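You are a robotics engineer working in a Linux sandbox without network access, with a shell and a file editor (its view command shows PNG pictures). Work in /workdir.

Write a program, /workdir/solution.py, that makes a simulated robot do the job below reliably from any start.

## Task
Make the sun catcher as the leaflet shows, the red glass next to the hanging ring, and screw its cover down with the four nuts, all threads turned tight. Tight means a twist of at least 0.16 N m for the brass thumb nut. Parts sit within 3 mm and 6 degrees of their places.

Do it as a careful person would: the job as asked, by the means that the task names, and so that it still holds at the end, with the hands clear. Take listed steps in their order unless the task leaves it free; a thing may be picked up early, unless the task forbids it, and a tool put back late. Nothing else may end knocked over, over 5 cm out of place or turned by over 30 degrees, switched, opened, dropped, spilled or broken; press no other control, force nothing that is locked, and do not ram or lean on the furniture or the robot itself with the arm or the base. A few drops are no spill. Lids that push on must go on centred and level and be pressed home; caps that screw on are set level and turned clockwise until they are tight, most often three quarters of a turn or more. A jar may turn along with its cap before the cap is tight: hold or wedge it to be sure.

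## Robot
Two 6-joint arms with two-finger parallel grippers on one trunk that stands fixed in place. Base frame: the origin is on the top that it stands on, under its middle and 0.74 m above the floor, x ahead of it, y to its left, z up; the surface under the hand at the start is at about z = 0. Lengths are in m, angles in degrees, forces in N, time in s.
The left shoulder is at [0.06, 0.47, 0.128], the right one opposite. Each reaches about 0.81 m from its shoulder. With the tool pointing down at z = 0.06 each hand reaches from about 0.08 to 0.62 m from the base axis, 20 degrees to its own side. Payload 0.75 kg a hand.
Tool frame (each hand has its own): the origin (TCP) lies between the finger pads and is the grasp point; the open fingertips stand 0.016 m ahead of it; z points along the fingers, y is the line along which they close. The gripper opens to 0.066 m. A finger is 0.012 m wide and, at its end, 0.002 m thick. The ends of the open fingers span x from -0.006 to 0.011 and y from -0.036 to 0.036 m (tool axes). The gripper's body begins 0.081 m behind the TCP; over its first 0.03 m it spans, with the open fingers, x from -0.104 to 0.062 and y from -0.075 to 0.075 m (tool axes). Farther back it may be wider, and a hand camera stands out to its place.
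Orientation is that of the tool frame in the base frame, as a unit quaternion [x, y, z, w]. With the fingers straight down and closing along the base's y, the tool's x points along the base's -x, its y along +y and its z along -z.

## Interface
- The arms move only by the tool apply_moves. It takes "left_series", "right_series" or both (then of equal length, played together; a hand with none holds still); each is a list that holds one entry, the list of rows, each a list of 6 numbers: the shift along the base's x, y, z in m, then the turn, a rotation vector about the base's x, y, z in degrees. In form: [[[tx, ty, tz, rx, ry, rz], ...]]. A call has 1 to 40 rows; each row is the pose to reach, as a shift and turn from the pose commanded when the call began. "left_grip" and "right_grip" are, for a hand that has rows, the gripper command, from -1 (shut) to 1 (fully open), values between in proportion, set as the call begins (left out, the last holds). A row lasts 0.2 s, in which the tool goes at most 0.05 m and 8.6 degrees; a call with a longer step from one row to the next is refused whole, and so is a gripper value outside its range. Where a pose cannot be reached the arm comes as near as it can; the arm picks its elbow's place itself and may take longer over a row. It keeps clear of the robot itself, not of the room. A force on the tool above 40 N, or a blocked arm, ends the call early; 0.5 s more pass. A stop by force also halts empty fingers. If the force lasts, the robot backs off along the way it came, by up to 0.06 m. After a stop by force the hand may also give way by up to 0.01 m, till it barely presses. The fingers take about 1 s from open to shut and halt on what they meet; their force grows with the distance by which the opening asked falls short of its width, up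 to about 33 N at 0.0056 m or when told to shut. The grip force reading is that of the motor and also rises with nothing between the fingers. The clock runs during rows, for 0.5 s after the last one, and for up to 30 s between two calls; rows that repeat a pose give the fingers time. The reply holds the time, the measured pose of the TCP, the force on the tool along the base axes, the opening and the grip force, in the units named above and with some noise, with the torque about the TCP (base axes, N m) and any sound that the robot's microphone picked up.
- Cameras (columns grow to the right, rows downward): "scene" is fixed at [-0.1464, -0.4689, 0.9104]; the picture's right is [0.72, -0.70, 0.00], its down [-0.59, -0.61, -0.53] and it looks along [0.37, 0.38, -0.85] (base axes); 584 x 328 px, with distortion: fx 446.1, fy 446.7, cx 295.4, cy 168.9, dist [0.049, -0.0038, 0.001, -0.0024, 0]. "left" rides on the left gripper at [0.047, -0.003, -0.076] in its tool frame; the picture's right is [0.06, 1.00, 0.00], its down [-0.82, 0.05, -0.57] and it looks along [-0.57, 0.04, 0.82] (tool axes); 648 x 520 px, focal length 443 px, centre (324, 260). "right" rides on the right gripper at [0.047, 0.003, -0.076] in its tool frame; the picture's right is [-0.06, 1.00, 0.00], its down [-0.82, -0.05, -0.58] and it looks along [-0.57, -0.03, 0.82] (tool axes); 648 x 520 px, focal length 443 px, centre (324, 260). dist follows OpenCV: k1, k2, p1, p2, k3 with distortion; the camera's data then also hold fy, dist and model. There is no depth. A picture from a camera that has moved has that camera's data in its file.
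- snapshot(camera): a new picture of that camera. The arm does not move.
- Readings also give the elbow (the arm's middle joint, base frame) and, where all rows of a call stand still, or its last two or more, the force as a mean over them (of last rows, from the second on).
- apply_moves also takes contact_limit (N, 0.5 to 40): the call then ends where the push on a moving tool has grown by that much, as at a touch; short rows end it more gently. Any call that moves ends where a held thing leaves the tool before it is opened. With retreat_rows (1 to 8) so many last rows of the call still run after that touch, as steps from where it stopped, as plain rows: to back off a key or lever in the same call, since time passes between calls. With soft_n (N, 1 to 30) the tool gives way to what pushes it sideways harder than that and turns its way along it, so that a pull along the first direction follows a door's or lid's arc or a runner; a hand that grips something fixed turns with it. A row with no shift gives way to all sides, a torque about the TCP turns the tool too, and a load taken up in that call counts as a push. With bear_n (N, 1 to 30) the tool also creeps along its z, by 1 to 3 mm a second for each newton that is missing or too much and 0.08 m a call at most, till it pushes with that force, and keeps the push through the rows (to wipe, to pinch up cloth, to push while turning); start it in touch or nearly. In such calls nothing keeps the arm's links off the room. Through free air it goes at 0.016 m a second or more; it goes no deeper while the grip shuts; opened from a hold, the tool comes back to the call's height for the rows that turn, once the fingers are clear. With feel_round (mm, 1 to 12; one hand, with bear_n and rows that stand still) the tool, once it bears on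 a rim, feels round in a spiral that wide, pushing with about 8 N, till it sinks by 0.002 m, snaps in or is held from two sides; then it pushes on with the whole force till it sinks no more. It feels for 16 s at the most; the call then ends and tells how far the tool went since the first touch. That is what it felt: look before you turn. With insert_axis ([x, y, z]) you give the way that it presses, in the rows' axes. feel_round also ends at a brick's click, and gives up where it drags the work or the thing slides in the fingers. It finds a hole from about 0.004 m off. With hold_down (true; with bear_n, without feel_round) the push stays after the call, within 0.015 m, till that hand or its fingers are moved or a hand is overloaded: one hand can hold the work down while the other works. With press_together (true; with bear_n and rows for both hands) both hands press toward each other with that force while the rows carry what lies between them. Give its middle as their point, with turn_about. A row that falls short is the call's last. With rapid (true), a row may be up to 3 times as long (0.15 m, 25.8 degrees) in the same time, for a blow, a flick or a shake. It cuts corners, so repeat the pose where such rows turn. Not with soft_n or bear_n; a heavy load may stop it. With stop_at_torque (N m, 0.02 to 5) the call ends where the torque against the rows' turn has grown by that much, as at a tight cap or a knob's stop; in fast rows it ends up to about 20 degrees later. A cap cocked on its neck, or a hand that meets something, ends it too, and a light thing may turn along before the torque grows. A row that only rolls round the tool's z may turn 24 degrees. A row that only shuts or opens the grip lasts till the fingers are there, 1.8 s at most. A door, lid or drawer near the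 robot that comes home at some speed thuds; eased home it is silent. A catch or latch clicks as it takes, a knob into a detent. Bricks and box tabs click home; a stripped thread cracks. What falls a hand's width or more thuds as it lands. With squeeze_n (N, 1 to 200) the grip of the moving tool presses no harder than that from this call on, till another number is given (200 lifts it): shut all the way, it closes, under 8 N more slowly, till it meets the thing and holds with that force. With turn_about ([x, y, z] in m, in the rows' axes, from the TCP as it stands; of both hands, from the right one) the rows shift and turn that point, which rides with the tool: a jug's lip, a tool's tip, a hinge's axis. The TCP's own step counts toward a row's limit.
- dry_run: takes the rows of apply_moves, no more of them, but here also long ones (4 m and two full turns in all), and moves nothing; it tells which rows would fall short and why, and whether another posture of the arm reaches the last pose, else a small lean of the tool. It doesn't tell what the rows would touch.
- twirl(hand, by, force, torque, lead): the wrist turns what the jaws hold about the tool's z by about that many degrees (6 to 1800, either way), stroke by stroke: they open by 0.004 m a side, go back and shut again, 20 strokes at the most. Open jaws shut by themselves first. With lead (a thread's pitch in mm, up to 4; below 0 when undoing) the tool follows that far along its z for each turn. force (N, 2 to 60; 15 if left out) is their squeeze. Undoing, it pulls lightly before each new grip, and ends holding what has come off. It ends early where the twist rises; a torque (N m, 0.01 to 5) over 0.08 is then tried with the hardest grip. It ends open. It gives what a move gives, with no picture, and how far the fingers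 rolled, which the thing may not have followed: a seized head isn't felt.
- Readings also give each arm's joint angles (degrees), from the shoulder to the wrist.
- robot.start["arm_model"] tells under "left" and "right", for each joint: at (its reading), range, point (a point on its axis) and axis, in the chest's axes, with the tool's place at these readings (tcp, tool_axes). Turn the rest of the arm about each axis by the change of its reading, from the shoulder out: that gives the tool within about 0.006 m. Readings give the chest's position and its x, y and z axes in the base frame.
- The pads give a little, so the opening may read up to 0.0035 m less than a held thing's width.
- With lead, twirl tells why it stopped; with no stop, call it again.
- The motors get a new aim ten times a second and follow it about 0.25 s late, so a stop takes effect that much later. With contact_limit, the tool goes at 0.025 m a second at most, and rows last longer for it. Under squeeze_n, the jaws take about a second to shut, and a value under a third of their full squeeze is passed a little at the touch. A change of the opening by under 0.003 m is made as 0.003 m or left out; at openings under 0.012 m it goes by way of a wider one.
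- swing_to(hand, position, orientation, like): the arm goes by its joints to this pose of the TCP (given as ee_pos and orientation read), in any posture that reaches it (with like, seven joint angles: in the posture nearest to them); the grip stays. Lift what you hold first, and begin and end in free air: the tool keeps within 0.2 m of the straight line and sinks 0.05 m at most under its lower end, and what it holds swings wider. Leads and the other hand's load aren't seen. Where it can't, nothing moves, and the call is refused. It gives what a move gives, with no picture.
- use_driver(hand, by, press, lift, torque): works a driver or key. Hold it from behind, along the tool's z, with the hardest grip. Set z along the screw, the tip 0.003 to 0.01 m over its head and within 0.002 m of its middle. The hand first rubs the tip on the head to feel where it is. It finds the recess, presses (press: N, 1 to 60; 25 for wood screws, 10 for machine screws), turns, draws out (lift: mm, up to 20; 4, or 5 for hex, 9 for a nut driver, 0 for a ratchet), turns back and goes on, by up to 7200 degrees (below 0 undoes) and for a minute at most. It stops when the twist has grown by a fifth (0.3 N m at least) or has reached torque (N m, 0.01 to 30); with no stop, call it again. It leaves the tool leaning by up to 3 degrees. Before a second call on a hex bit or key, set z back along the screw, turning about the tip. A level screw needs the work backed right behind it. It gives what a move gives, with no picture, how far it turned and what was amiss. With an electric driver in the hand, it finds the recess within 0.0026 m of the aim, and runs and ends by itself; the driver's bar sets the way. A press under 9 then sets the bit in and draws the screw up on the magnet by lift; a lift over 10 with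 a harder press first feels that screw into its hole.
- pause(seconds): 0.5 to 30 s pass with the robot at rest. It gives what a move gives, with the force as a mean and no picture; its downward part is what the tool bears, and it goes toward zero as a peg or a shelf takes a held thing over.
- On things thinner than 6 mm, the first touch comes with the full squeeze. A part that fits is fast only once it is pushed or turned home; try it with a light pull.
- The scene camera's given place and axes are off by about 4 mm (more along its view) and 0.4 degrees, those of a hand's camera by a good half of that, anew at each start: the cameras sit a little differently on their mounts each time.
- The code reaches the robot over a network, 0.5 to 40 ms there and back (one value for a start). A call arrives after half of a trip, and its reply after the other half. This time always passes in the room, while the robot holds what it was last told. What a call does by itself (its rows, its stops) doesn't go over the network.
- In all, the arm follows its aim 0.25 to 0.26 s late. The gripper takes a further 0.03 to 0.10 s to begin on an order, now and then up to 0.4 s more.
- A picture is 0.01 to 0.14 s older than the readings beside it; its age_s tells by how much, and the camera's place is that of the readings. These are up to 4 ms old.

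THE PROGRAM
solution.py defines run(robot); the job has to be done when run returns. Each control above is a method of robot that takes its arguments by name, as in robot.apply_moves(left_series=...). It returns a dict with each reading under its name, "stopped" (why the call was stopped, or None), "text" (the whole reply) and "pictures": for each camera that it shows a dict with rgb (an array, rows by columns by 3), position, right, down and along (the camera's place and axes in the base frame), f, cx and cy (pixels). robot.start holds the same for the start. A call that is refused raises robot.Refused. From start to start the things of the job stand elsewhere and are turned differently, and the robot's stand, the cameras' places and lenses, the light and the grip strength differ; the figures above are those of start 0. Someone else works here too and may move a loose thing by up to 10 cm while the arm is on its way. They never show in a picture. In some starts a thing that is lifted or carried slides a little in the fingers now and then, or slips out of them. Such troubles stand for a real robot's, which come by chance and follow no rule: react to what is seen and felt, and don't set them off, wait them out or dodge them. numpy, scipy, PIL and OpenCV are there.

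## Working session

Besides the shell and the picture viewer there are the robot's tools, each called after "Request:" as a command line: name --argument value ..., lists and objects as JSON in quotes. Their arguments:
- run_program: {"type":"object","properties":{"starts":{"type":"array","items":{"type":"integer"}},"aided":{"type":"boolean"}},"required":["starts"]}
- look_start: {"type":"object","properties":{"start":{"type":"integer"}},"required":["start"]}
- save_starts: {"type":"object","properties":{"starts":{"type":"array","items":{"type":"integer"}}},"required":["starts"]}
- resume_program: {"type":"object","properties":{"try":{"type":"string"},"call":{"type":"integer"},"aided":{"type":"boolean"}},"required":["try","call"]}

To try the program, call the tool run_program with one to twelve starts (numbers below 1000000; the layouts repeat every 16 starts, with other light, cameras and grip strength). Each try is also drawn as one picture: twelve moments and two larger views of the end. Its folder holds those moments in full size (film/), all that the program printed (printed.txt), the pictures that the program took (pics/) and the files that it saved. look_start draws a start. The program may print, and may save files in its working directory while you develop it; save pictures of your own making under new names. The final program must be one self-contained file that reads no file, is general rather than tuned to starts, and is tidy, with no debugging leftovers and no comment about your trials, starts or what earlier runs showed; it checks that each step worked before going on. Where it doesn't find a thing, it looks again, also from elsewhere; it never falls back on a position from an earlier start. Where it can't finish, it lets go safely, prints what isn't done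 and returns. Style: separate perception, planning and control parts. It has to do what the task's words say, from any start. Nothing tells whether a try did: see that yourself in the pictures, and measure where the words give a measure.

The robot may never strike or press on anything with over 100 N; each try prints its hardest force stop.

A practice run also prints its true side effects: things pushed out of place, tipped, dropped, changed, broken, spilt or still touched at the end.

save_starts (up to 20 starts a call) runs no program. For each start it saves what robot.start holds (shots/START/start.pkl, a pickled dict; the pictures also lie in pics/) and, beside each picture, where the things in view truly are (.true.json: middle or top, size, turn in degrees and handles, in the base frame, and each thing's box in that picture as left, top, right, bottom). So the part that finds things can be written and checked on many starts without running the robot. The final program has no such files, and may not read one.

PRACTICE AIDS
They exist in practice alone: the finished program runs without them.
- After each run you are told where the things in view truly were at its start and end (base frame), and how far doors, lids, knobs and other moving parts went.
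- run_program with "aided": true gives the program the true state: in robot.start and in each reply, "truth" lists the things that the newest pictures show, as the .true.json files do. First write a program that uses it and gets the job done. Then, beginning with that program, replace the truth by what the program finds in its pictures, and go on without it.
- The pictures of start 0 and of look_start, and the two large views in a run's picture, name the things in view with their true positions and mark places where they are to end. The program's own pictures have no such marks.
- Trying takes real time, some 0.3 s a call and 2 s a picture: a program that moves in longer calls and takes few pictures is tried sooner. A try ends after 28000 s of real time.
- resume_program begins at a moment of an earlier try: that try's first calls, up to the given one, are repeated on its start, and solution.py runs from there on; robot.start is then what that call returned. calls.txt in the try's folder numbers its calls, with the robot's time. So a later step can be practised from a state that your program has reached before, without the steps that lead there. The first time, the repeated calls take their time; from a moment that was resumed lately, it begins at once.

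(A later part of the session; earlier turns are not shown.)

```bash
cd /workdir && sed -n 330,603p src/60_job.py
```

```text
    def enter(self, arm, watcher, place, rim):
        """Lower the load past the rim or the studs' tops, which it meets this high above its place."""
        for _ in range(3):
            self.line_up(arm, watcher, place, rim + 3 * MM)
            self.hover(arm, place, rim - 5 * MM, step=0.004, free=False)
            if self.offset(arm, place)[2] > rim - 2.5 * MM:
                arm.press(bear_n=6, feel_round=4, insert_axis=[0, 0, -1])
            if self.offset(arm, place)[2] < rim - 2.5 * MM:
                return
            arm.rise(22 * MM)
        raise Trouble("it does not go in")

    def confirm(self, slot, arm=None):
        """Whether the slot's part is seen in its place, if need be from other sides. arm is one that is there."""
        views, noes = [], 0
        while noes < 3 and len(views) < 5:
            position = self.bench.position(slot)
            if views or arm is None:
                arm = arm or self.planner.arm_for(position)
                views.append(self.look_at(arm, position, NEAR if slot == COVER_SLOT else CLOSE, views))
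            else:
                views.append(arm.look())
            if self.bench.track(views[-1]):
                verdict = self.bench.sits(views[-1], slot)
                if verdict:
                    return True
                noes += verdict is not None
            elif len(views) == 2:
                self.find_frame(self.bench.frame[:3, 3])
        self.bench.done.remove(slot)
        self.last_seen = self.bench.position(slot)
        self.bench.add_lead(Lead(slot.kind, self.last_seen, 0.0))
        return False

    def fetch(self, slot):
        """Bring a part to above the slot, by way of the table if it needs righting, another grip or the other hand."""
        for _ in range(6):
            arm, lying = self.seek(slot)
            self.take(arm, slot, lying)
            place = self.bring(arm, slot, arm)
            if place is not None:
                return arm, place
            self.set_down(arm, self.bench.position(slot))
        raise Trouble("neither hand reaches its place")

    def seat_glass(self, slot):
        arm, place = self.fetch(slot)
        self.enter(arm, arm, place, FRAME_TOP - POCKET_FLOOR)
        arm.sink(self.offset(arm, place)[2])
        arm.let_go()
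        return arm

    def watch_frame(self, watcher):
        """Point a camera at the frame from beside it."""
        for _ in range(2):
            if self.bench.track(self.look_at(watcher, self.bench.frame[:3, 3], ASIDE)):
                return
            self.find_frame(self.bench.frame[:3, 3])
        raise Trouble("the frame does not stay in sight")

    def lay_cover(self, slot):
        """The cover hides the frame from the hand that holds it, so the other hand watches."""
        arm, lying = self.seek(slot)
        watcher = next(other for other in self.arms if other is not arm)
        self.watch_frame(watcher)
        self.take(arm, slot, lying)
        place = self.bring(arm, slot, watcher)
        if place is None:
            raise Trouble("the hand does not reach the frame with it")
        self.enter(arm, watcher, place, STUD_TOP - POCKET_FLOOR - GLASS_HEIGHT)
        arm.sink(self.offset(arm, place)[2] - 3 * MM)
        arm.let_go(12 * MM)
        return arm

    def start_nut(self, slot):
        """Slide a nut down its stud and give it the first turn."""
        arm, place = self.fetch(slot)
        self.enter(arm, arm, place, NUT_HEIGHT)
        arm.sink(self.offset(arm, place)[2] - THREAD_LENGTH + 1 * MM)
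        start = arm.wrist
        arm.roll(self.planner.spare_roll(arm), 8 * DEG, 1.5 * MM, stop_at_torque=SNUG)
        self.gaps[slot] = THREAD_LENGTH - (arm.wrist - start) / TURN * THREAD_PITCH
        arm.let_go(NUT_SPARE, 35 * MM)
        return arm

    def put(self, slot):
        """Put the slot's part in, unless it is there already; True if it is then seen in its place."""
        arm = None
        if slot not in self.bench.done:
            arm = {"cover": self.lay_cover, "brass": self.start_nut}.get(slot.kind, self.seat_glass)(slot)
            self.bench.done.append(slot)
        return self.confirm(slot, arm)

    def check_glass(self):
        """Look all the glass over once more before it is covered."""
        arm = self.planner.arm_for(self.bench.frame[:3, 3])
        doubtful, views = list(GLASS_SLOTS), []
        while doubtful and len(views) < 2:
            views.append(self.look_at(arm, self.bench.frame[:3, 3], NEAR, views))
            if self.bench.track(views[-1]):
                doubtful = [slot for slot in doubtful if not self.bench.sits(views[-1], slot)]
        for slot in doubtful:
            self.persist(self.put, slot)
        return True

    # ---- turning the nuts

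    def go_to_nut(self, slot, span):
        """Bring a hand above the nut; return the arm and the wrist angles between which it can turn there."""
        seat = self.bench.position(slot)
        arm = min(self.arms, key=lambda arm: flat_distance(arm.tool[:3, 3], seat))
        there = flat_distance(arm.tool[:3, 3], seat) < 0.015
        if not there:
            arm = self.planner.arm_for(seat)
            self.give_way_to(arm)
        (low, high), route = self.planner.sweep(arm, seat, span)
        if not (there and low - 10 * DEG < arm.wrist < high + 10 * DEG):
            arm.follow(route, opening=2 * NUT_RADIUS + NUT_SPARE)
        return arm, low, high

    def sight_nut(self, arm, slot):
        view = arm.look()
        self.bench.track(view)
        nut = self.bench.nut_on_stud(view, slot)
        if nut is None:
            self.find_frame(self.bench.frame[:3, 3])
            self.persist(self.put, slot)
            raise Trouble("the nut was not where it was expected")
        return nut

    def grip_nut(self, arm, slot, pad):
        """Come down round the nut and grip it, with it at pad along the tool's x; return its gap as seen."""
        nut = self.sight_nut(arm, slot)
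        seat = self.bench.position(slot)
        target = self.planner.astride(np.r_[nut[:2], seat[2]], arm.tool) @ pose((-pad, 0, 0))
        if flat_distance(arm.tool[:3, 3], target[:3, 3]) > 6 * MM:
            arm.settle(shifted(target, 0.02 * UP), np.array([2.0, 2.0, 3.0]) * MM, step=0.01)
        arm.settle(target, np.array([0.8, 0.8, 1.3]) * MM, tries=3, step=0.006)
        arm.grip(0.0)
        if abs(arm.opening - 2 * NUT_RADIUS) > 4 * MM:
            arm.grip(2 * NUT_RADIUS + NUT_SPARE)
            raise Trouble("the fingers did not close on the nut")
        return nut[2] - seat[2]

    def stroke(self, arm, slot, start, by):
        """Turn the nut from this wrist angle on; return its gap as seen before, and whether it came to bear."""
        arm.wind(start)
        gap = self.grip_nut(arm, slot, 1 * MM)
        start = arm.wrist
        bears = arm.roll(by, 10 * DEG, by / TURN * THREAD_PITCH, stop_at_torque=SNUG)
        self.gaps[slot] -= (arm.wrist - start) / TURN * THREAD_PITCH
        arm.let_go(NUT_SPARE, 28 * MM)
        return gap, bears

    def run_down(self, slot):
        """Spin the nut down to just above the cover, which one nut alone would lever up."""
        arm, low, high = self.go_to_nut(slot, TURN)
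        lags, stops = [0.0], 0
        for _ in range(int(10 * TURN / (high - low))):
            expected = self.gaps[slot]
            rest = (expected - LOOSE_GAP) / THREAD_PITCH * TURN
            if rest < 45 * DEG:
                return True
            gap, bears = self.stroke(arm, slot, low, min(rest, high - low))
            stops = stops + 1 if bears else 0
            if stops > 1 and gap < 1.5 * MM:
                return True
            lags.append(gap - expected)
            if min(lags[-2:]) > 2 * MM:
                self.gaps[slot] += min(lags[-2:])
                lags.append(0.0)
        raise Trouble("the nut does not go down its thread")

    def tighten(self, slot):
        """Turn the nut with the hardest grip until the twist shows that it is tight."""
        self.tight.pop(slot, None)
        arm, low, high = self.go_to_nut(slot, 195 * DEG)
        twists = []
        while len(twists) < 50:
            arm.wind(low)
            arm.feel_friction()
            self.grip_nut(arm, slot, PAD_MIDDLE)
            for twist in arm.twists(high):
                twists.append(twist)
                if shows_tight(twists):
                    self.tight[slot] = np.argmax(np.greater(twists, TIGHT)) * arm.TWIST_STEP
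                    break
            arm.let_go(NUT_SPARE, 28 * MM)
            if slot in self.tight:
                return True
        raise Trouble(f"the twist stays under {max(twists):.2f} N m")

    def tighten_all(self):
        """Go over the nuts crosswise, and again until none has been eased by tightening the others."""
        for rounds in range(1, 6):
            for slot in NUT_SLOTS:
                self.persist(self.tighten, slot)
            if rounds >= 3 and max(self.tight.values()) < 50 * DEG:
                break

    # ---- keeping at it

    def recover(self):
        """After trouble: bring the fingers clear, put down what they hold and look for what they lost."""
        for arm in self.arms:
            lost = arm.load is not None and not arm.holds
            if lost:
                self.last_seen = (arm.tool @ arm.load.held)[:3, 3] * [1, 1, 0]
                self.bench.add_lead(Lead(arm.load.part.kind, self.last_seen + 0.012 * UP, 0.7))
                arm.load = None
            if arm.load is None and arm.squeeze > 10:
                arm.grip(arm.opening + 8 * MM)
            if self.planner.raised(arm.tool, arm.load)[2, 3] > arm.tool[2, 3] + 0.01:
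                arm.rise(0.045)
            if lost:
                self.look_at(arm, self.last_seen, NEAR + WIDE)
        for arm in self.arms:
            if arm.load:
                self.set_down(arm, self.bench.frame[:3, 3])

    def persist(self, step, *slot):
        """Try a step until it reports success."""
        name = step.__name__.replace("_", " ") + "".join(f" {each}" for each in slot)
        self.last_seen, self.failed_grips = None, []
        for _ in range(self.TRIES):
            try:
                if any(arm.load for arm in self.arms):
                    self.recover()
                if step(*slot):
                    return
                print(f"{name}: it is not seen in its place")
            except Trouble as trouble:
                print(f"{name}: {trouble}")
                with contextlib.suppress(Trouble):
                    self.recover()
        raise GivingUp(name)

    def carry_out(self):
        self.persist(self.get_ready)
        for slot in GLASS_SLOTS:
            self.persist(self.put, slot)
        self.persist(self.check_glass)
        self.persist(self.put, COVER_SLOT)
        for slot in NUT_SLOTS:
            self.persist(self.put, slot)
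            self.persist(self.run_down, slot)
        self.tighten_all()

    def stand_clear(self):
        """Leave nothing in the fingers, and both hands away from the work."""
        with contextlib.suppress(Trouble):
            self.recover()
        for arm in self.arms:
            with contextlib.suppress(Trouble):
                if arm.load:
                    arm.press(rows=30, bear_n=2, insert_axis=[0, 0, -1])
                    arm.let_go()
                self.park(arm)

    def report(self):
        missing = [f"{slot} is not in place" for slot in [*GLASS_SLOTS, COVER_SLOT, *NUT_SLOTS] if slot not in self.bench.done]
        loose = [f"{slot} is not tight" for slot in NUT_SLOTS if slot in self.bench.done and slot not in self.tight]
        print("Not done: " + "; ".join(missing + loose) if missing or loose else "The sun catcher is assembled and its nuts are tight.")


def run(robot):
    job = Job(robot)
    try:
        job.carry_out()
    except GivingUp as step:
        print(f"Giving up at this step: {step}")
    finally:
        job.stand_clear()
        job.report()
```

```bash
cd /workdir && cat src/40_planning.py
```

```text
# ======================================================================
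# Planning: where to look from, how to grip and which way to go
# ======================================================================

SAFE_HEIGHT = 50 * MM  # fingers and their load cross the table above this
EASY_REACH = 0.57  # from a shoulder to its wrist, seen from above
WANTED_ROOM, LEAST_ROOM = 25 * MM, 6 * MM

# Stances of a hand that looks at a point: how far behind it, how high, and its pitch.
WIDE = [(0.09, 0.22, 0), (0.18, 0.17, -18), (0.0, 0.21, 18)]
NEAR = [(0.03, 0.15, 0), (0.1, 0.13, -18)]
CLOSE = [(0.015, 0.09, 0), (0.05, 0.085, -22), (-0.015, 0.09, 22), (0.08, 0.075, -40)]
ASIDE = [(0.2, 0.11, -28), (0.22, 0.14, -22)]


def hand_points():
    """Points on the outside of the gripper's body and wrist, in the tool frame."""
    points = [circle(0.04, 8, z) for z in (-0.17, -0.24)]
    for (low, high), half, z in itertools.product([(-0.104, 0.075)], [0.028], (-0.081, -0.12)):
        points += [np.linspace((low, y, z), (high, y, z), 8) for y in (-half, 0.0, half)]
    for y, z in itertools.product((-0.075, 0.075), (-0.081, -0.11)):
        points.append(np.linspace((-0.04, y, z), (0.04, y, z), 5))
    return np.concatenate(points)


HAND = hand_points()
FINGERS = np.concatenate([finger_corners(0.045, side) for side in (-1, 1)])


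@dataclass(frozen=True)
class Grip:
    """A pose of the tool in a part's axes, the width between the fingers, and what speaks against it."""

    tool: np.ndarray
    width: float
    cost: float


@dataclass(frozen=True)
class Part:
    """A kind of part as the hands see it.

    The fingers open by spare more than a grip is wide. The part goes into its slot only from
    a hand that leans by less than lean against it.
    """

    kind: str
    shape: object
    spare: float
    lean: float
    grips: list


@dataclass
class Load:
    """A part in the fingers, its pose in the tool frame, and where it lay."""

    part: Part
    held: np.ndarray
    origin: np.ndarray = None

    def corners(self, tool):
        return apply(tool @ self.held, self.part.shape.corners)

    @property
    def fits(self):
        """Whether the part can go into its slot as it is held; a wedge has to be held by its parallel faces."""
        square = self.part.kind not in WEDGES or abs(self.held[1, 0]) > 0.9
        return square and -self.held[2, 2] > np.cos(self.part.lean)


def grips_at(point, turns, width, pad=PAD_MIDDLE, pitches=(0, 10, -10, 20, -20, 30, -30), beyond=0.0):
    """Grips with the fingertips this far beyond point, and the place pad along the tool's x on it."""
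    return [Grip(hand_pose(point, turn, pitch * DEG) @ pose((-pad, 0, beyond - FINGER_TIP)), width, abs(pitch) / 10)
            for turn, pitch in itertools.product(turns, pitches)]


def corner_grips(tips):
    """Grips on a slanting face of a wedge and on the corner across from it, for where there is little room."""
    outer = SOLIDS["red"].corners[1:3] * [1, 1, 0]
    grips = []
    for sign, (corner, opposite) in ((1, outer), (-1, outer[::-1])):
        across = heading(sign * (EIGHTH / 2 + np.pi / 2))
        width = (opposite - corner) @ across
        grips += grips_at(tips + corner + across * width / 2, sign * EIGHTH / 2 + np.array([0, np.pi]), width)
    return grips


def make_parts():
    """The parts and their grips. The steeply pitched ones are for a part that has fallen over."""
    square, eighths, twelfths = np.array([0.5, -0.5]) * np.pi, np.arange(8) * EIGHTH, np.arange(12) * 30 * DEG
    tips, middle, fallen = (GLASS_HEIGHT / 2 - 8 * MM) * UP, np.zeros(3), (-62, 54, -74, 66, -86, 78)
    wedge, sun, nut = WEDGE_OUTER - WEDGE_INNER, 2 * SUN_APOTHEM, 2 * NUT_RADIUS
    wedge_grips = grips_at(tips, square, wedge) + corner_grips(tips) + grips_at(middle, square, wedge, pitches=fallen, beyond=-MM)
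    sun_grips = grips_at(tips, eighths, sun) + grips_at(middle, eighths, sun, pitches=fallen, beyond=4 * MM)
    nut_grips = (grips_at((NUT_HEIGHT / 2 - 9 * MM) * UP, twelfths, nut, pad=0.0)
                 + grips_at(middle, twelfths, nut, pitches=(*fallen, -92, 86, -146, 138), beyond=2 * MM))
    hub_grips = [grip for angle in eighths[[0, 3, 4, 7]] + EIGHTH / 2
                 for grip in grips_at(heading(angle) * 27.5 * MM - 9 * MM * UP, square + angle, 18 * MM, pitches=[0])]
    parts = [Part(colour, SOLIDS[colour], 11 * MM, 23 * DEG, wedge_grips) for colour in WEDGES]
    parts += [Part("amber", SOLIDS["amber"], 11 * MM, 23 * DEG, sun_grips), Part("brass", SOLIDS["brass"], 11 * MM, 6 * DEG, nut_grips),
              Part("cover", COVER, 16 * MM, 23 * DEG, hub_grips)]
    return {part.kind: part for part in parts}


PARTS = make_parts()


def crowding(room):
    return max(0.0, 1 - room / WANTED_ROOM) * 6


class Planner:
    """Chooses poses and routes that the arms reach and that keep the hands off everything."""

    def __init__(self, arms, bench):
        self.arms, self.bench = arms, bench
        self.posts = [((0.0, 0.0), 0.05, 0.08), ((0.0, 0.0), 0.035, 2.0)]
        for arm in arms:
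            self.posts += [(arm.kin.shoulder[:2], 0.09, 0.08), (arm.kin.shoulder[:2], 0.06, 0.19)]

    # ---- room and reach

    def distance(self, points):
        """How near the points come to the mast, the arms' bases and the leaflet."""
        gaps = [np.maximum(np.linalg.norm(points[:, :2] - middle, axis=1) - radius, points[:, 2] - top)
                for middle, radius, top in self.posts]
        if self.bench.leaflet is not None:
            x, y, z = apply(inverse(self.bench.leaflet), points).T
            lean = np.arctan2(LEAFLET_DEPTH / 2, LEAFLET_HEIGHT)
            face = (np.abs(x - LEAFLET_DEPTH / 2) - LEAFLET_DEPTH / 2) * np.cos(lean) + z * np.sin(lean)
            gaps.append(np.maximum(face, np.abs(y) - LEAFLET_WIDTH / 2 - 0.01))
        return np.min(gaps, axis=0)

    @property
    def clutter(self):
        """The height of what may still lie about on the table."""
        return 0.015 if COVER_SLOT in self.bench.done else 0.03

    def room(self, tool, load=None):
        body, rest = apply(tool, HAND), [apply(tool, FINGERS)] + ([load.corners(tool)] if load else [])
        floor = self.clutter
        if self.bench.frame is not None:
            floor = np.where(np.linalg.norm(body[:, :2] - self.bench.frame[:2, 3], axis=1) < RING_CIRCLE, STUD_TOP, floor)
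        return min(self.distance(np.concatenate([body] + rest)).min(), (body[:, 2] - floor).min())

    @staticmethod
    def stretch(arm, point):
        return flat_distance(arm.kin.shoulder, point)

    def arm_for(self, position, goal=None, empty=False):
        """The arm that gets at position; of two that do, the one nearer to goal."""
        goal = position if goal is None else goal
        arms = [arm for arm in self.arms if not (empty and arm.load)]
        return min(arms, key=lambda arm: (max(self.stretch(arm, position), EASY_REACH), self.stretch(arm, goal)))

    @staticmethod
    def raised(tool, load=None):
        lowest = min(apply(tool, FINGERS)[:, 2].min(), load.corners(tool)[:, 2].min() if load else np.inf)
        return shifted(tool, max(0.0, SAFE_HEIGHT - lowest) * UP)

    @staticmethod
    def parking(arm):
        side = np.sign(arm.kin.shoulder[1])
        return hand_pose(arm.kin.shoulder * [1, 1, 0] + [0.24, -0.13 * side, 0.08 if arm.load else 0.17], -side * 35 * DEG)

    # ---- routes

    @staticmethod
    def postures(arm, tools, margin):
        result, q = [], arm.q
        for tool in tools:
            q = arm.model.posture(tool, q, margin)
            if q is None:
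                return None
            result.append(q)
        return result

    def route(self, arm, target, margin):
        """Postures that lead up, across and down to target, or None."""
        load = arm.load
        first, last = self.raised(arm.tool, load), self.raised(target, load)
        ends = self.postures(arm, [last, target], margin)
        if ends is None:
            return None
        ends = (self.postures(arm, [first], 0.0) or [arm.q]) + ends
        side, height = np.sign(arm.kin.shoulder[1]), max(first[2, 3], last[2, 3], 0.09)
        ways = [[]]
        for x, y in ((0.27, 0.2), (0.27, 0.1), (0.3, 0.3)):
            hub = arm.model.posture(hand_pose((x, y * side, height), -side * 50 * DEG), arm.q)
            if hub is not None:
                arrive, leave = (np.r_[hub[:5], end[5]] for end in ends[:2])
                ways += [[(arrive + leave) / 2], [arrive, leave]]
        wanted = min(WANTED_ROOM, self.room(first, load), self.room(last, load)) - 4 * MM
        best, most = None, -np.inf
        for way in ways:
            stops = [ends[0], *way, ends[1]]
            room = min(self.room(arm.model.tool(arm.kin.between(a, b, share)), load)
                       for a, b in itertools.pairwise(stops) for share in np.linspace(0, 1, 14))
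            if room > most:
                best, most = stops, room
            if room >= wanted:
                break
        if most < min(wanted, LEAST_ROOM):
            return None
        stops = [arm.q] + best + [ends[2]]
        return [b for a, b in itertools.pairwise(stops) if np.abs(b - a).max() > 0.2 * DEG] or [ends[2]]

    def first_feasible(self, arm, options, margin=1.0):
        """Of (choice, tool poses) options, the first choice that the arm can carry out, and the route to it."""
        trials = 0
        for choice, tools in options:
            onward = self.postures(arm, tools, margin)
            route = self.route(arm, tools[0], margin) if onward else None
            if route:
                if arm.can_follow(route + onward[1:]):
                    return choice, route
                trials += 1
                if trials > 80:
                    break
        raise Trouble(f"the {arm.side} hand finds no way there")

    # ---- looking

    def viewpoint(self, arm, point, stances, unlike=(), facing=None):
        """The route to a pose that shows point, from another side than the views in unlike."""
        out = np.arctan2(*(point - arm.kin.shoulder)[1::-1])
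        facing = out if facing is None else facing
        options = []
        for (rank, (back, height, pitch)), yaw in itertools.product(enumerate(stances), facing + np.arange(18) * 20 * DEG):
            tool = hand_pose(np.r_[point[:2], height] - back * heading(yaw), yaw, pitch * DEG)
            room = self.room(tool, arm.load)
            alike = sum(max(0.0, 1 - abs(wrap(yaw - np.arctan2(*-view.tool[1::-1, 0]))) / (60 * DEG)) for view in unlike)
            if room > LEAST_ROOM + 5 * MM and self.stretch(arm, apply(tool, -0.2 * UP)) > 0.13:
                options.append((abs(wrap(yaw - facing)) + 1.5 * rank + 5 * alike + crowding(room - 0.01), tool))
        options.sort(key=lambda option: option[0])
        return self.first_feasible(arm, ((None, [tool]) for _, tool in options))[1]

    def search_spots(self, near):
        """Points that between them show all of the table within reach, the nearest first."""
        spots = [np.array([x, y, 0.0]) for x in (0.03, 0.22, 0.41) for y in np.arange(-3, 4) * 0.17]
        spots = [spot for spot in spots if self.distance(spot[None])[0] > 0.02]
        return sorted(spots, key=lambda spot: flat_distance(spot, near))

    # ---- gripping and placing

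    def placings(self, arm, load, places, reach=EASY_REACH):
        """(cost, place) for the places to which the arm can easily bring its load, the best first."""
        result = []
        for place in places:
            tool = place @ inverse(load.held)
            wrist = apply(tool, -0.2 * UP)
            room, stretch = self.room(tool, load), self.stretch(arm, wrist)
            if room > LEAST_ROOM and stretch < reach:
                twist = abs(wrap(np.arctan2(*-tool[1::-1, 0]) - np.arctan2(*(wrist - arm.kin.shoulder)[1::-1])))
                if twist < 160 * DEG:
                    result.append((crowding(room) + twist / 3 + 10 * max(0.0, stretch - 0.5), place))
        return sorted(result, key=lambda placing: placing[0])

    def grasp(self, arm, part, lying, places, failed):
        """A grip on the part where it lies, and the route: if possible one that serves to place it, and unlike the failed ones."""
        options = []
        for grip in part.grips:
            tool, load = lying @ grip.tool, Load(part, inverse(grip.tool))
            before = tool @ pose((0, 0, -16 * MM))
            room = min(self.room(tool), self.room(before))
            if room > LEAST_ROOM and abs(tool[2, 1]) < np.sin(32 * DEG):
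                placings = self.placings(arm, load, places) if load.fits else []
                alike = sum(np.linalg.norm(difference(grip.tool, other.tool)[3:]) < 25 * DEG for other in failed)
                cost = grip.cost + crowding(room) + 8 * tool[2, 1] ** 2 + abs(difference(tool, arm.tool)[5]) / 5 + 5 * alike
                inward = shifted(tool, 2 * MM * unit((arm.kin.shoulder - tool[:3, 3]) * [1, 1, 0]))
                options.append((cost + (placings[0][0] if placings else 8), grip, [before, tool, inward]))
        options.sort(key=lambda option: option[0])
        return self.first_feasible(arm, (option[1:] for option in options))

    def placing(self, arm, places):
        """The best of the places for the arm's load and the route to above it."""
        options = []
        for _, place in self.placings(arm, arm.load, places, EASY_REACH + 0.012):
            tool = place @ inverse(arm.load.held)
            options.append((place, [self.raised(tool, arm.load), tool]))
        return self.first_feasible(arm, options)

    def resting_attitude(self, load):
        """The load's pose on the table at the origin, as nearly upright as the hand can lean."""
        places = []
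        for pitch in np.radians(np.arange(-42, 35, 2)):
            attitude = pose(turn=(hand_pose(UP, 0.0, pitch) @ load.held)[:3, :3])
            place = shifted(attitude, -apply(attitude, load.part.shape.corners)[:, 2].min() * UP)
            if apply(place @ inverse(load.held), HAND)[:, 2].min() > self.clutter + LEAST_ROOM + MM:
                places.append(place)
        return min(places, key=tilt_of)

    def resting_places(self, arm, goal):
        """Poses on bare table for the arm's load, from which the arm that suits goal can take it."""
        attitude, taker = self.resting_attitude(arm.load), self.arm_for(goal)
        radius = np.linalg.norm(arm.load.part.shape.corners[:, :2], axis=1).max() + 12 * MM
        spots, bare = self.bench.bare_spots()
        others = [(self.bench.frame[:3, 3], PLATE_RADIUS)] + [(lead.position, 0.025) for lead in self.bench.leads]
        for middle, size in others:
            bare = np.minimum(bare, np.linalg.norm(spots[:, :2] - middle[:2], axis=1) - size)
        room = self.distance(spots + 0.1 * UP)
        own, taken = (np.linalg.norm(spots[:, :2] - each.kin.shoulder[:2], axis=1) for each in (arm, taker))
        cost = (40 * np.maximum(0, radius + 0.015 - bare) + 30 * np.maximum(0, 0.12 - room) + 10 * (taken > EASY_REACH - 0.005)
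                + 20 * np.maximum(0, np.maximum(own, taken) - 0.53) + np.linalg.norm(spots - goal, axis=1))
        fit = np.flatnonzero((bare > radius) & (room > 0.07) & (own < EASY_REACH - 0.005) & (own > 0.2))
        for i in fit[np.argsort(cost[fit])][:12]:
            yield [level_pose(spots[i], k * 30 * DEG) @ attitude for k in range(12)]
        yield [arm.load.origin]

    # ---- turning a nut

    @staticmethod
    def astride(middle, tool):
        """The upright pose, facing as tool does, with the fingertips beside a nut whose middle is there."""
        return hand_pose(middle + (FINGER_TIP - 2 * MM) * UP, np.arctan2(*-tool[1::-1, 0]))

    def sweep(self, arm, middle, span):
        """Two wrist angles, up to span apart, between which the hand can turn above a nut, and the route to there."""
        tool = self.astride(middle, arm.tool)
        angles = np.radians(np.arange(-165, 166, 15))
        postures = (arm.model.posture(tool @ pose(turn=turn * UP), arm.q, 0.3) for turn in (0.0, np.pi))
        q = next((q for q in postures if q is not None), None)
        if q is None:
            raise Trouble(f"the {arm.side} hand does not reach the stud")
        tools = [arm.model.tool(arm.kin.rolled(q, angle)) for angle in angles]
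        rooms = np.array([self.room(tool) for tool in tools])
        ends = [(first, last) for first, last in itertools.combinations(range(len(angles)), 2)
                if last - first >= 7 and (last - first) % 3 == 1 and angles[last] - angles[first] < span + DEG
                and rooms[first:last + 1].min() > 2 * LEAST_ROOM]
        ends.sort(key=lambda pair: (pair[0] - pair[1], abs(angles[pair[0]] - arm.wrist)))
        return self.first_feasible(arm, ((angles[[first, last]], [self.raised(tools[first])] + tools[first:last:3] + [tools[last]])
                                         for first, last in ends), 0.3)

    def spare_roll(self, arm):
        """How far the wrist can turn clockwise from where it is, half a turn at most."""
        for turn in np.radians(np.arange(10, 181, 10)):
            q = arm.kin.rolled(arm.q, arm.wrist + turn)
            if not arm.kin.allowed(q) or self.room(arm.model.tool(q)) < WANTED_ROOM:
                break
        return turn - 10 * DEG
```

```bash
cd /workdir && cat dev/data.py dev/fake.py dev/ed.py dev/build.py dev/x_trace.py dev/tight.py; ls dev; ls runs | tail -20
```

```text
import sys;sys.path.insert(0,'/workdir/dev')
from lib import *
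import pickle,time
np.set_printoptions(linewidth=200,suppress=True,precision=2)
U=np.array([1e3]*3+[1/DEG]*3)
class Run:
    def __init__(s,name):
        s.name=name;s.st,s.log=pickle.load(open(f'/workdir/runs/{name}/log.pkl','rb'))
        s.kin={a:Kinematics(s.st,a) for a in('left','right')}
        s.cal={a:Calibration(s.kin[a],s.st['pictures'][a],a) for a in s.kin}
        s.entries=[e for e in s.log if e['kind']=='view']
        s.truth={}
        for e in s.entries:
            for t in e['truth'] or []: s.truth[(t['name'],tuple(t['centre']))]=t
    def view(s,e,logged=False):
        p=dict(e['picture']);p['rgb']=cv2.imread(f"/workdir/runs/{s.name}/pics/{p['file']}")[...,::-1]
        c=s.cal[e['side']]
        if logged:
            import copy;c=copy.copy(c);c.values=e['values'];c.fitted=bool(np.any(e['values']))
        v=View(p,c,e['q'],e['opening']);v.file=p['file'];v.entry=e;return v
    def views(s,side=None,tag=None,logged=False): return [s.view(e,logged) for e in s.entries if side in(None,e['side']) and tag in(None,e['tag'])]
    def byfile(s,n): return [s.view(e,True) for e in s.entries if int(e['picture']['file'].split('_')[0])==n][0]
    def things(s,word): return [t for k,t in s.truth.items() if word in k[0]]
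def draw(view,items,sc=2,mask=True,crop=None):
    im=cv2.resize(view.rgb[...,::-1].astype(np.uint8),None,fx=sc,fy=sc,interpolation=cv2.INTER_CUBIC)
    P=lambda X:np.round(((view.project(X)+.5)*sc-.5)*16).clip(-1e6,1e6).astype(np.int32)
    for shape,place in items:
        E=shape.edges(apply(inverse(place),view.eye)) if hasattr(shape,'edges') else shape
        cv2.polylines(im,list(P(apply(place,E))),False,(255,255,0),1,cv2.LINE_AA,4)
    if mask:
        cs,_=cv2.findContours(view.fingers,cv2.RETR_LIST,cv2.CHAIN_APPROX_SIMPLE)
        cv2.polylines(im,[(c*sc).astype(np.int32) for c in cs],True,(255,0,255),1)
    if crop is not None:
        (u,v),r=crop;im=cv2.getRectSubPix(im,(int(2*r*sc),int(2*r*sc)),(float(u*sc),float(v*sc)))
    cv2.putText(im,view.file[:-4],(4,14),0,.45,(255,0,255),1)
    return im
def montage(path,ims,cols):
    h=max(i.shape[0] for i in ims);w=max(i.shape[1] for i in ims);rows=-(-len(ims)//cols);c=np.zeros((rows*h,cols*w,3),np.uint8)
    for k,i in enumerate(ims): c[k//cols*h:k//cols*h+i.shape[0],k%cols*w:k%cols*w+i.shape[1]]=i
    cv2.imwrite(path,c)
SETS=['008_start3','009_start1','009_start2','009_start4','009_start5']
import sys;sys.path.insert(0,'/workdir/dev')
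from data import *
import glob
class Fake:
    class Refused(Exception): pass
    def __init__(s,start): s.start=start
    def dry_run(s,**k): return {'text':''}
def job_at(run,n=None):
    st,log=pickle.load(open(f'/workdir/runs/{run}/log.pkl','rb'))
    ns=sorted(int(f.split('_')[-1][:-4]) for f in glob.glob(f'/workdir/runs/{run}/state_*.pkl'))
    n=max(x for x in ns if n is None or x<=n);S=pickle.load(open(f'/workdir/runs/{run}/state_{n}.pkl','rb'))
    job=Job(Fake(st));job.ready=True
    for a,d,sh in zip(job.arms,S['arms'],S['shade']):
        a.model.values=d.pop('values');a.model.fitted=True;vars(a.slack).update(d.pop('slack_'));vars(a).update(d);job.bench.table_shade[a.model]=sh
    vars(job.bench).update(S['bench']);job.bench.leads=[Lead(**l) for l in S['leads']];job.bench.done=[Slot(*x) for x in S['done']]
    return job
def sub(path,*pairs):
    path='/workdir/'+path;s=open(path).read()
    for a,b in pairs:
        assert s.count(a)==1,(path,a,s.count(a));s=s.replace(a,b)
    open(path,'w').write(s)
def between(path,a,b=None):
    s=open('/workdir/'+path).read();i=s.index(a);return s[i:s.index(b,i)] if b else s[i:]
import sys,glob
s='\n\n'.join(open(f).read().rstrip('\n')+'\n' for f in sorted(glob.glob('/workdir/src/*.py')))
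open('/workdir/dev/lib.py','w').write(s)
if len(sys.argv)>1:
    s+=open('/workdir/dev/harness.py').read()
    for f in sys.argv[1:]:
        if f!='-': s+='\n'+open(f).read()
compile(s,'solution.py','exec')
open('/workdir/solution.py','w').write(s)
# ---- tracing of the job
U=np.array([1e3]*3+[1/DEG]*3)
_T=open('trace.txt','w');_depth=[0]
def _calls(): return [e for e in LOG if e['kind']=='call']
def tr(*a):
    c=next((e for e in reversed(LOG) if e['kind']=='call' and 'clock' in e['reply']),None)
    print('%4d %6.1f %s'%((c['n'],c['reply']['clock'],'  '*_depth[0]) if c else (0,0,'')),*a,file=_T,flush=True)
def fmt(x):
    if isinstance(x,Arm): return x.side[0].upper()
    if isinstance(x,Slot): return '%s%d'%(x.kind,x.number)
    if isinstance(x,View): return '#'+getattr(x,'file','?').split('_')[0]
    if isinstance(x,Fit): return 'fit(%s s%.2f v%.2f n%d)'%(fmt(x.place),x.support,x.in_sight,x.count)
    if isinstance(x,np.ndarray):
        if x.shape==(4,4): return '[%.0f %.0f %.0f y%.0f t%.0f]'%(*(x[:3,3]*1e3),yaw_of(x)/DEG,tilt_of(x)/DEG)
        if x.shape==(3,): return '(%.0f %.0f %.0f)'%tuple(x*1e3)
        if x.shape==(6,): return '<%.1f %.1f %.1f|%.1f %.1f %.1f>'%tuple(x*U)
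        return ''
    if isinstance(x,tuple) or isinstance(x,list) and x and isinstance(x[0],View): return ' '.join(fmt(y) for y in x)
    if isinstance(x,float): return '%.3f'%x
    if isinstance(x,(str,bool,np.bool_,int)) or x is None: return str(x)
    return ''
def wrap_in(owner,name,nest=False,post=None,args=slice(None)):
    get=(lambda:owner[name]) if isinstance(owner,dict) else (lambda:getattr(owner,name))
    try: f=get()
    except (KeyError,AttributeError): return
    def g(*a,**k):
        head=name+' '+' '.join(s for s in map(fmt,a[args]) if s)
        if nest: tr(head);_depth[0]+=1
        t=_tm.process_time()
        try: r=f(*a,**k)
        except Trouble as e:
            _depth[0]-=nest;tr('!!',name,e);raise
        _depth[0]-=nest;t=_tm.process_time()-t
        x=post(r,*a,**k) if post else fmt(r)
        if not nest or x not in('None',''): tr(('=' if nest else head+' ->'),x,'cpu%.1f'%t if t>1.5 and not nest else '')
        return r
    g.__name__=name
    if isinstance(owner,dict): owner[name]=g
    else: setattr(owner,name,g)
for n in('get_ready','find_frame','calibrate','seek','examine','take','set_down','bring','confirm','seat_glass','recover','lay_cover','examine_cover','watch_frame','enter','start_nut','run_down','make_snug','tighten','check_glass','inspect'): wrap_in(Job,n,True)
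wrap_in(Job,'offset',args=slice(1,2))
wrap_in(globals(),'attitude_of_nut',args=slice(0,0))
wrap_in(Planner,'resting_attitude',args=slice(0,0))
_st=shows_tight
def shows_tight(t):
    r=_st(t)
    if r or len(t)%13==0: tr('twists',' '.join('%.2f'%x for x in t),r,_truth())
    return r
[wrap_in(globals(),n,args=slice(0,1),post=lambda r,*a:'%.2f'%r) for n in('hole_evidence','rail_evidence')]
wrap_in(Bench,'sits')
wrap_in(Job,'grip_nut',args=slice(0,0),post=lambda r,j,a,s,*_:'h %.1f exp %.1f frame %s'%(r*1e3,j.gaps[s]*1e3,fmt(j.bench.frame)))
def _truth():
    T=next((e['truth'] for e in reversed(LOG) if e['kind']=='view'),None) or []
    return ' '.join('%s %s y%.0f t%s'%(t['name'][-3:],(np.array(t['centre'])*1e3).round().astype(int),t['yaw'],t['tilt']) for t in T if 'nut' in t['name'] and t['centre'][2]>.025 or 'cover' in t['name'])
_roll0=Arm.roll
wrap_in(Arm,'roll',args=slice(0,0),post=lambda r,a,by,*_,**k:'%.0f %s q6 %.0f tw %.2f gf %.0f %s %s'%(by/DEG,r,a.wrist/DEG,a.twist,a.reply[a.side+'_grip_force'],' | '.join(extra(a.reply))[-150:],_truth() if k or a.opening<.03 else ''))
_roll1=Arm.roll
Arm.roll=lambda s,by,*a,**k:(_roll0 if by==s.TWIST_STEP else _roll1)(s,by,*a,**k)
for n in('find_solid','find_plate'): wrap_in(globals(),n,args=slice(1,2))
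wrap_in(globals(),'link');wrap_in(globals(),'locate_leaflet',args=slice(0,0))
wrap_in(globals(),'refit',args=slice(1,2),post=lambda r,sh,v,g,*a,**k:'%s s%.2f v%.2f'%(fmt(np.r_[(inverse(g)@r.place)[:3,3],rotation_vector(inverse(g)@r.place)]),r.support,r.in_sight))
wrap_in(Calibration,'fit',post=lambda r,*a:fmt(r))
wrap_in(Arm,'press',post=lambda r,a,*_,**k:'%s F%s'%(' | '.join(extra(a.reply))[-260:].replace('the right tool went since the first touch','').replace('the left tool went since the first touch',''),a.force.round(0)))
wrap_in(Arm,'grip',post=lambda r,a,*_,**k:'%.1f'%(a.opening*1e3))
wrap_in(Arm,'settle',post=lambda r,a,t,*_,**k:'%s %s'%(r,(apply(inverse(t),a.tool[:3,3])*1e3).round(1)),args=slice(0,1))
def _grasp(r,pl,arm,part,lying,places,failed):
    g=r[0].tool;z=g[:3,2];T=lying@g
    return 'w %.0f pitch %.0f '%(r[0].width*1e3,np.arccos(-T[2,2])/DEG*np.sign(T[2,0]))+'lean %.0f room %.0f stretch %.0f stops %d'%(np.arccos(-z[2])/DEG,pl.room(T)*1e3,pl.stretch(arm,T[:3,3])*1e3,len(r[1]))
wrap_in(Planner,'grasp',post=_grasp,args=slice(1,2))
_track=Bench.track
def _track2(self,view,*a):
    f=self.frame;r=_track(self,view,*a);d=difference(self.frame,f)
    if not r or np.abs(d*U).max()>1.5: tr('track',fmt(view),r,fmt(d))
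    return r
Bench.track=_track2
_can=Arm.can_follow
def _can2(self,p):
    r=_can(self,p)
    if not r: tr('dry run refused',LOG[-1]['reply']['text'][:110].replace('\n',' '))
    return r
Arm.can_follow=_can2
_persist=Job.persist
def _persist2(self,step,*slot):
    _persist(self,step,*slot)
    n=_calls()[-1]['n'];r=self.robot
    plain=lambda o,skip=():{k:v for k,v in vars(o).items() if k not in skip}
    B=plain(self.bench,('table_shade','leads','done'))
    _pk.dump(dict(arms=[dict(plain(a,('robot','kin','model','slack','reply')),values=a.model.values,slack_=plain(a.slack)) for a in self.arms],bench=B,
        shade=[self.bench.table_shade[a.model] for a in self.arms],leads=[plain(l) for l in self.bench.leads],done=[(x.kind,x.number) for x in self.bench.done],gaps={k.number:v for k,v in self.gaps.items()}),open('state_%d.pkl'%n,'wb'))
    tr('DONE',*map(fmt,slot),'state',n,fmt(self.bench.frame))
Job.persist=_persist2

def restore(robot,run_dir,n):
    robot.start=_pk.load(open('/workdir/runs/%s/log.pkl'%run_dir,'rb'))[0];S=_pk.load(open('/workdir/runs/%s/state_%d.pkl'%(run_dir,n),'rb'))
    job=Job(robot);robot.n=n;job.ready=True
    for a,d,sh in zip(job.arms,S['arms'],S['shade']):
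        a.model.values=d.pop('values');a.model.fitted=True;vars(a.slack).update(d.pop('slack_'));vars(a).update(d);job.bench.table_shade[a.model]=sh
    vars(job.bench).update(S['bench']);job.bench.leads=[Lead(**l) for l in S['leads']];job.bench.done=[Slot(*x) for x in S['done']]
    job.gaps={Slot('brass',k):v for k,v in S.get('gaps',{}).items()}
    return job
_refit=refit
def refit(shape,views,guess,spread,starts,occluders=()):
    r=_refit(shape,views,guess,spread,starts,occluders);note('fit',files=[v.file for v in views],guess=guess,place=r.place,shape=[k for k,p in PARTS.items() if p.shape is shape]);return r
import sys,pickle,numpy as np,re
W=lambda x,p=360:(x+p/2)%p-p/2
def state(o,side):
    T=o.get('truth') or [];p=np.array(o[side+'_ee_pos'])
    N=[t for t in T if 'nut' in t['name']];C=[t for t in T if 'cover' in t['name']]
    if not N or not C: return None
    return min(N,key=lambda t:np.linalg.norm(np.array(t['centre'])[:2]-p[:2])),C[0]
for name in sys.argv[1:]:
    st,log=pickle.load(open(f'/workdir/runs/{name}/log.pkl','rb'))
    marks=[(int(l.split()[0]),l.split()[3][-1]) for l in open(f'/workdir/runs/{name}/trace.txt') if re.match(r' *\d+ +[\d.]+ +tighten brass',l)]
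    if not marks: continue
    print('==',name);line='';fr={'left':[],'right':[]};Y={};prev=None;held=False;last=None
    for e in log:
        if e['kind']!='call' or e['n']<=marks[0][0] or e['name']!='apply_moves': continue
        k=e['args'];o=e['reply'];side='left' if 'left_series' in k else 'right'
        rows=np.array(k[side+'_series'][0]);g=k.get(side+'_grip');s=state(o,side);m=[x for x in marks if x[0]<e['n']][-1]
        if g==-1:
            if m!=last: line+='\n%d n%s%s g%.0f'%(e['n'],m[1],side[0],o[side+'_grip_force'])
            rel=W(s[0]['yaw']-s[1]['yaw']) if s else None
            line+=' |%s'%('%+.0f|'%-W(rel-Y[m[1]]) if s and m[1] in Y else '')
            last=m;prev=s;held=True
        elif g is not None: held=False
        elif 11<abs(rows[-1,5])<13 and len(rows)==3:
            t=o[side+'_ft_torque'][2]
            if not held: fr[side].append(t);continue
            d=''
            if s and prev:
                a=-W(s[0]['yaw']-prev[0]['yaw']-s[1]['yaw']+prev[1]['yaw']);c=-W(s[1]['yaw']-prev[1]['yaw'])
                Y[m[1]]=W(s[0]['yaw']-s[1]['yaw'])
                d=("'" if a>=7 else '`' if a>=3 else '')+('c%.0f'%c if abs(c)>=3 else '')
            line+=' %.0f%s%s'%(100*(t-np.mean(fr[side])),d,'!' if o[side+'_grip_width']<.015 else '');prev=s
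    print(line[1:])
a.png
an1.py
an2.py
an3.py
an4.py
an5.py
an6.py
b.png
base0.py
bev0.py
build.py
c.png
cal0.pkl
cal0.py
cal1.py
cal2.pkl
cal2.py
cal3.py
calls.py
col0.py
collar.py
cover.pkl
cover.png
creep.py
d.png
data.py
dry0.py
dry1.py
dry2.py
dry3.py
ed.py
fake.py
fing0.py
fing1.py
fing2.py
frameL.pkl
frameL.png
frameR.pkl
frameR.png
geo0.py
grid.py
harness.py
ih0.py
ih1.py
jumps.py
kin0.py
lib.py
m0.png
m1.png
m2.png
m3.png
meas0.py
meas1.py
mont.py
moved.py
moves.py
nuts.py
plot.py
probe1.py
probe2.py
probe3.py
probe4.py
proto.py
reach0.py
reg1.py
reg2.py
series.py
sl0.py
sol0.py
sol_021.py
src_021
src_025
stud_err.py
t1.py
tab0.py
tab1.py
tab2.py
tight.py
x_data.py
x_drop.py
x_ins.py
x_probe.py
x_res.py
x_trace.py
yaws.py
023_start14
023_start2
023_start5
023_start8
024_start1
024_start12
024_start14
024_start2
025_start10
025_start12
025_start15
025_start16
025_start17
025_start18
025_start19
025_start20
025_start21
025_start29
025_start7
025_start8
```

```bash
cd /workdir && python dev/tight.py 025_start10 025_start12 025_start15 025_start17 025_start19 025_start21 | cut -c1-220; cat dev/stud_err.py
```

```text
== 025_start10
880 n0r g33 | 12' 16' 25' 22' 28' 36'
898 n2l g33 | 34 20
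910 n1l g34 | 1' 3' 7' 0' 1' -2' 1' 5' 2' 7' 7' -1' 0' 1' |-0| 2' 4' 4' 8' 14' 12` 20` 34'
955 n3r g32 | 17' 26' 30' 18 18 29
972 n0r g33 |-0| 18' 19' 28' 37'
989 n2l g34 |-0| 23 29c10 30c12
1058 n1r g33 |-2|
== 025_start12
823 n0l g33 | -4' -4' -6' 1' 1' 4' -1' 4' 1' 10' 8' 8' 10' 18' |-0| 18` 21` 27' 35'
863 n2r g33 | 13' 11' 17' 26' 27' 34'
883 n1l g33 | 0' 6' 6' 3' 11' 22' 33'
902 n3r g33 | 4' 2' 5' 8' 4' 10' 6' 6' -0' 2' 4' 10' 16' 25' |-0| 27` 29`c4 34'
942 n0l g32 |-0| 18 35
954 n2l g33 |-0| 18' 23' 28' 39'
970 n1l g33 |+1| 33` 19
984 n3r g33 |-0| 30` 35'
998 n0l g33 |-0| 15 33 32
1012 n2l g33 |-1| 13 36` 31`
1025 n1l g33 |-1| 33 27
1039 n3r g33 |-1| 11 34 36`
== 025_start15
1247 n0l g25 | 2' 1' 1' -1' 2' -1' 5' 6' 8' 11' 18' 22' 14' 8 |-0| 9` 14
1286 n2r g25 | 14' 14' 11' 12` 22' 25' 26' 32'
1306 n1l g25 | 4' 4' 7' 7' 7' 6' 17' 28' 22 10 19 7
1330 n3r g25 | 4' 6' 5' 6' 2' 12' -1' 9' 10' 15' 15' 24' 28' 24` |-0| 26 17` 10
1368 n0l g25 |-0| 13 7 17 11 24 21 8 26
1388 n2r g25 |-0| 18' 21' 28' 26` -3 30
1406 n1l g25 |-0| 30 18
1420 n3r g25 |+1| 16 25' 18` 9 25 19 14
1439 n0l g25 |-0| 16 3 29 11 18 -2
1457 n2r g25 |-1| 24 20` 7 32
1473 n1l g25 |-0| 23 14 10 23 14 20
1491 n3r g26 |-0| 18 8 30 18 16 20
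== 025_start17
778 n0r g33 | 1' -3' -1' 2' 2' 10' 4' 3' 8' 14' 13' 15' 21' 24' |-0| 0 22` 23' 16
817 n2l g33 | 12' 20' 15' 26' 27' 28' 24`
838 n1r g33 | 2' 3' -0' -1' -1' -0' -0' -0' 2' 9' -4' -2' 1' 2' |-0| 2' -1' 4' 13' 20' 24` 4 31`
882 n3l g33 | 7' 19' 10 34`
899 n0r g33 |-0| 27c3 12 23 20 2 24
918 n2l g33 |-0| 13 25` 32'
934 n1r g33 |-0| 32 27`
948 n3l g33 |-0| 12 24 31`
963 n0r g33 |-1| 17 11 8 22 4 25
981 n2l g33 |+1| 12' 14' 14' 17' 24' 26' 26' 29' 31'
1002 n1r g33 |+1| 9` 21 31'
1017 n3l g33 |+1| 35' 25`
== 025_start19
906 n0r g33 | 4' 6' 7' 7' 7' 1' 5' 2' 1' 4' 8' 8' 19' 26' |+1| 18` 20 28' 22`c7
947 n2l g33 | 15' 16' 18' 18' 20' 24' 32'
968 n1r g33 | 0' 1' 3' 2' 4' 3' 5' 6' 5' 3' 3' 8' 3' 4' |-0| 9' 7' 10' 21' 25' 28' 16 33`
1012 n3l g33 | 8' 26' 14 32`
1028 n0l g33 |-0| 27 15 25 24 23 31
1044 n2l g33 |-0| 18' 18' 30' 11 35`
1061 n1r g33 |-0| 36` 38'
1075 n3l g33 |-0| 12 31` 31`
1088 n0l g34 |-1| 31 17
1102 n2l g32 |-0| 32' 27c9
1140 n1r g33 |-0| 26 10 26 28 10 32
1159 n3l g33 |-0| 25 34
== 025_start21
874 n0l g24 | 1' 1' 4' 1' 4' 2' 1' 10' 14' 16' 10' 19' 26' 31'
902 n2r g24 | 6' 8' 4' 8' 12' 16' 18' 26' 25' 17 20 24
929 n1l g24 | 6' 4' 2' 2' 5' 5' 15' 18' 18 15' 26` 9 28
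956 n3r g24 | 2' 7' 6' 6' 4' 4' 7' 6' 7' 10' 9' 21' 18` 19' |-0| 12' 20' 9`
995 n0l g24 |-0| 6 29 16 26 23 3 24
1015 n2r g24 |-0| 9` 21` 30'
1031 n1l g24 |-0| 29 13 24 18 4 23
1049 n3r g24 |+1| 18 29 18 28 19 8
1069 n0l g24 |+1| 9 28 23 9 20 14 14
1090 n2r g24 |-0| 26` 24` 16 33
1108 n1l g24 |-0| 23 20 18 26 15 26
1128 n3r g24 |-1| 2 26 16 17 28 15 -8!
import sys;sys.path.insert(0,'/workdir/dev')
from fake import *
import re,os
def cases(name):
    r=Run(name);out=[]
    marks=[];slot=None
    lines=open(f'/workdir/runs/{name}/trace.txt').read().splitlines()
    fits={e['files'][0]:e['place'] for e in r.log if e['kind']=='fit'}
    for i,l in enumerate(lines):
        m=re.match(r' *(\d+) +[\d.]+ +bring . brass(\d)',l)
        if not m: continue
        n,k=int(m[1]),int(m[2]);files=[]
        for l2 in lines[i+1:]:
            if re.search('set_down|confirm|press|roll|recover|find_frame',l2): break
            f=re.search(r'refit #(\d+)',l2)
            if f: files.append(int(f[1]))
        if len(files)>1: out.append((n,k,files))
    for n,k,files in out:
        job=job_at(name,n);vs=[r.byfile(f) for f in files]
        yield name,n,k,job,vs,[fits[v.file] for v in vs]
def err(job,k,vs,nuts):
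    b=job.bench;res=[]
    for v,nut in zip(vs,nuts):
        ok=b.track(v,[apply(nut,SOLIDS['brass'].corners)])
    est=(nut[:3,3]-b.position(Slot('brass',k)))
    T=v.entry['truth'];c=[t for t in T if 'cover' in t['name']][0];N=min((t for t in T if 'nut' in t['name']),key=lambda t:np.linalg.norm(np.array(t['centre'])-nut[:3,3]))
    studs=[np.array(c['centre'])+heading((c['yaw']+45+90*j)*DEG)*STUD_CIRCLE for j in range(4)]
    s=min(studs,key=lambda s:flat_distance(s,N['centre']));s[2]=.0335
    e=est-(np.array(N['centre'])-s);out=unit((s-c['centre'])*[1,1,0])
    return ok,e@out*1e3,np.cross(out,e)[2]*1e3,e[2]*1e3,b.frame[2,3]*1e3,(v.eye-s)@out*1e3
if __name__=='__main__':
    R=[]
    for name in sorted(os.listdir('/workdir/runs')):
        if name.startswith('025'):
            for name,n,k,job,vs,nuts in cases(name):
                x=err(job,k,vs,nuts);R.append(x[1:5]);print(name,n,k,vs[-1].file,x[0],np.round(x[1:],1),flush=True)
    R=np.array(R);print(R.mean(0),R.std(0),np.abs(R[:,:2]).max(0))
```

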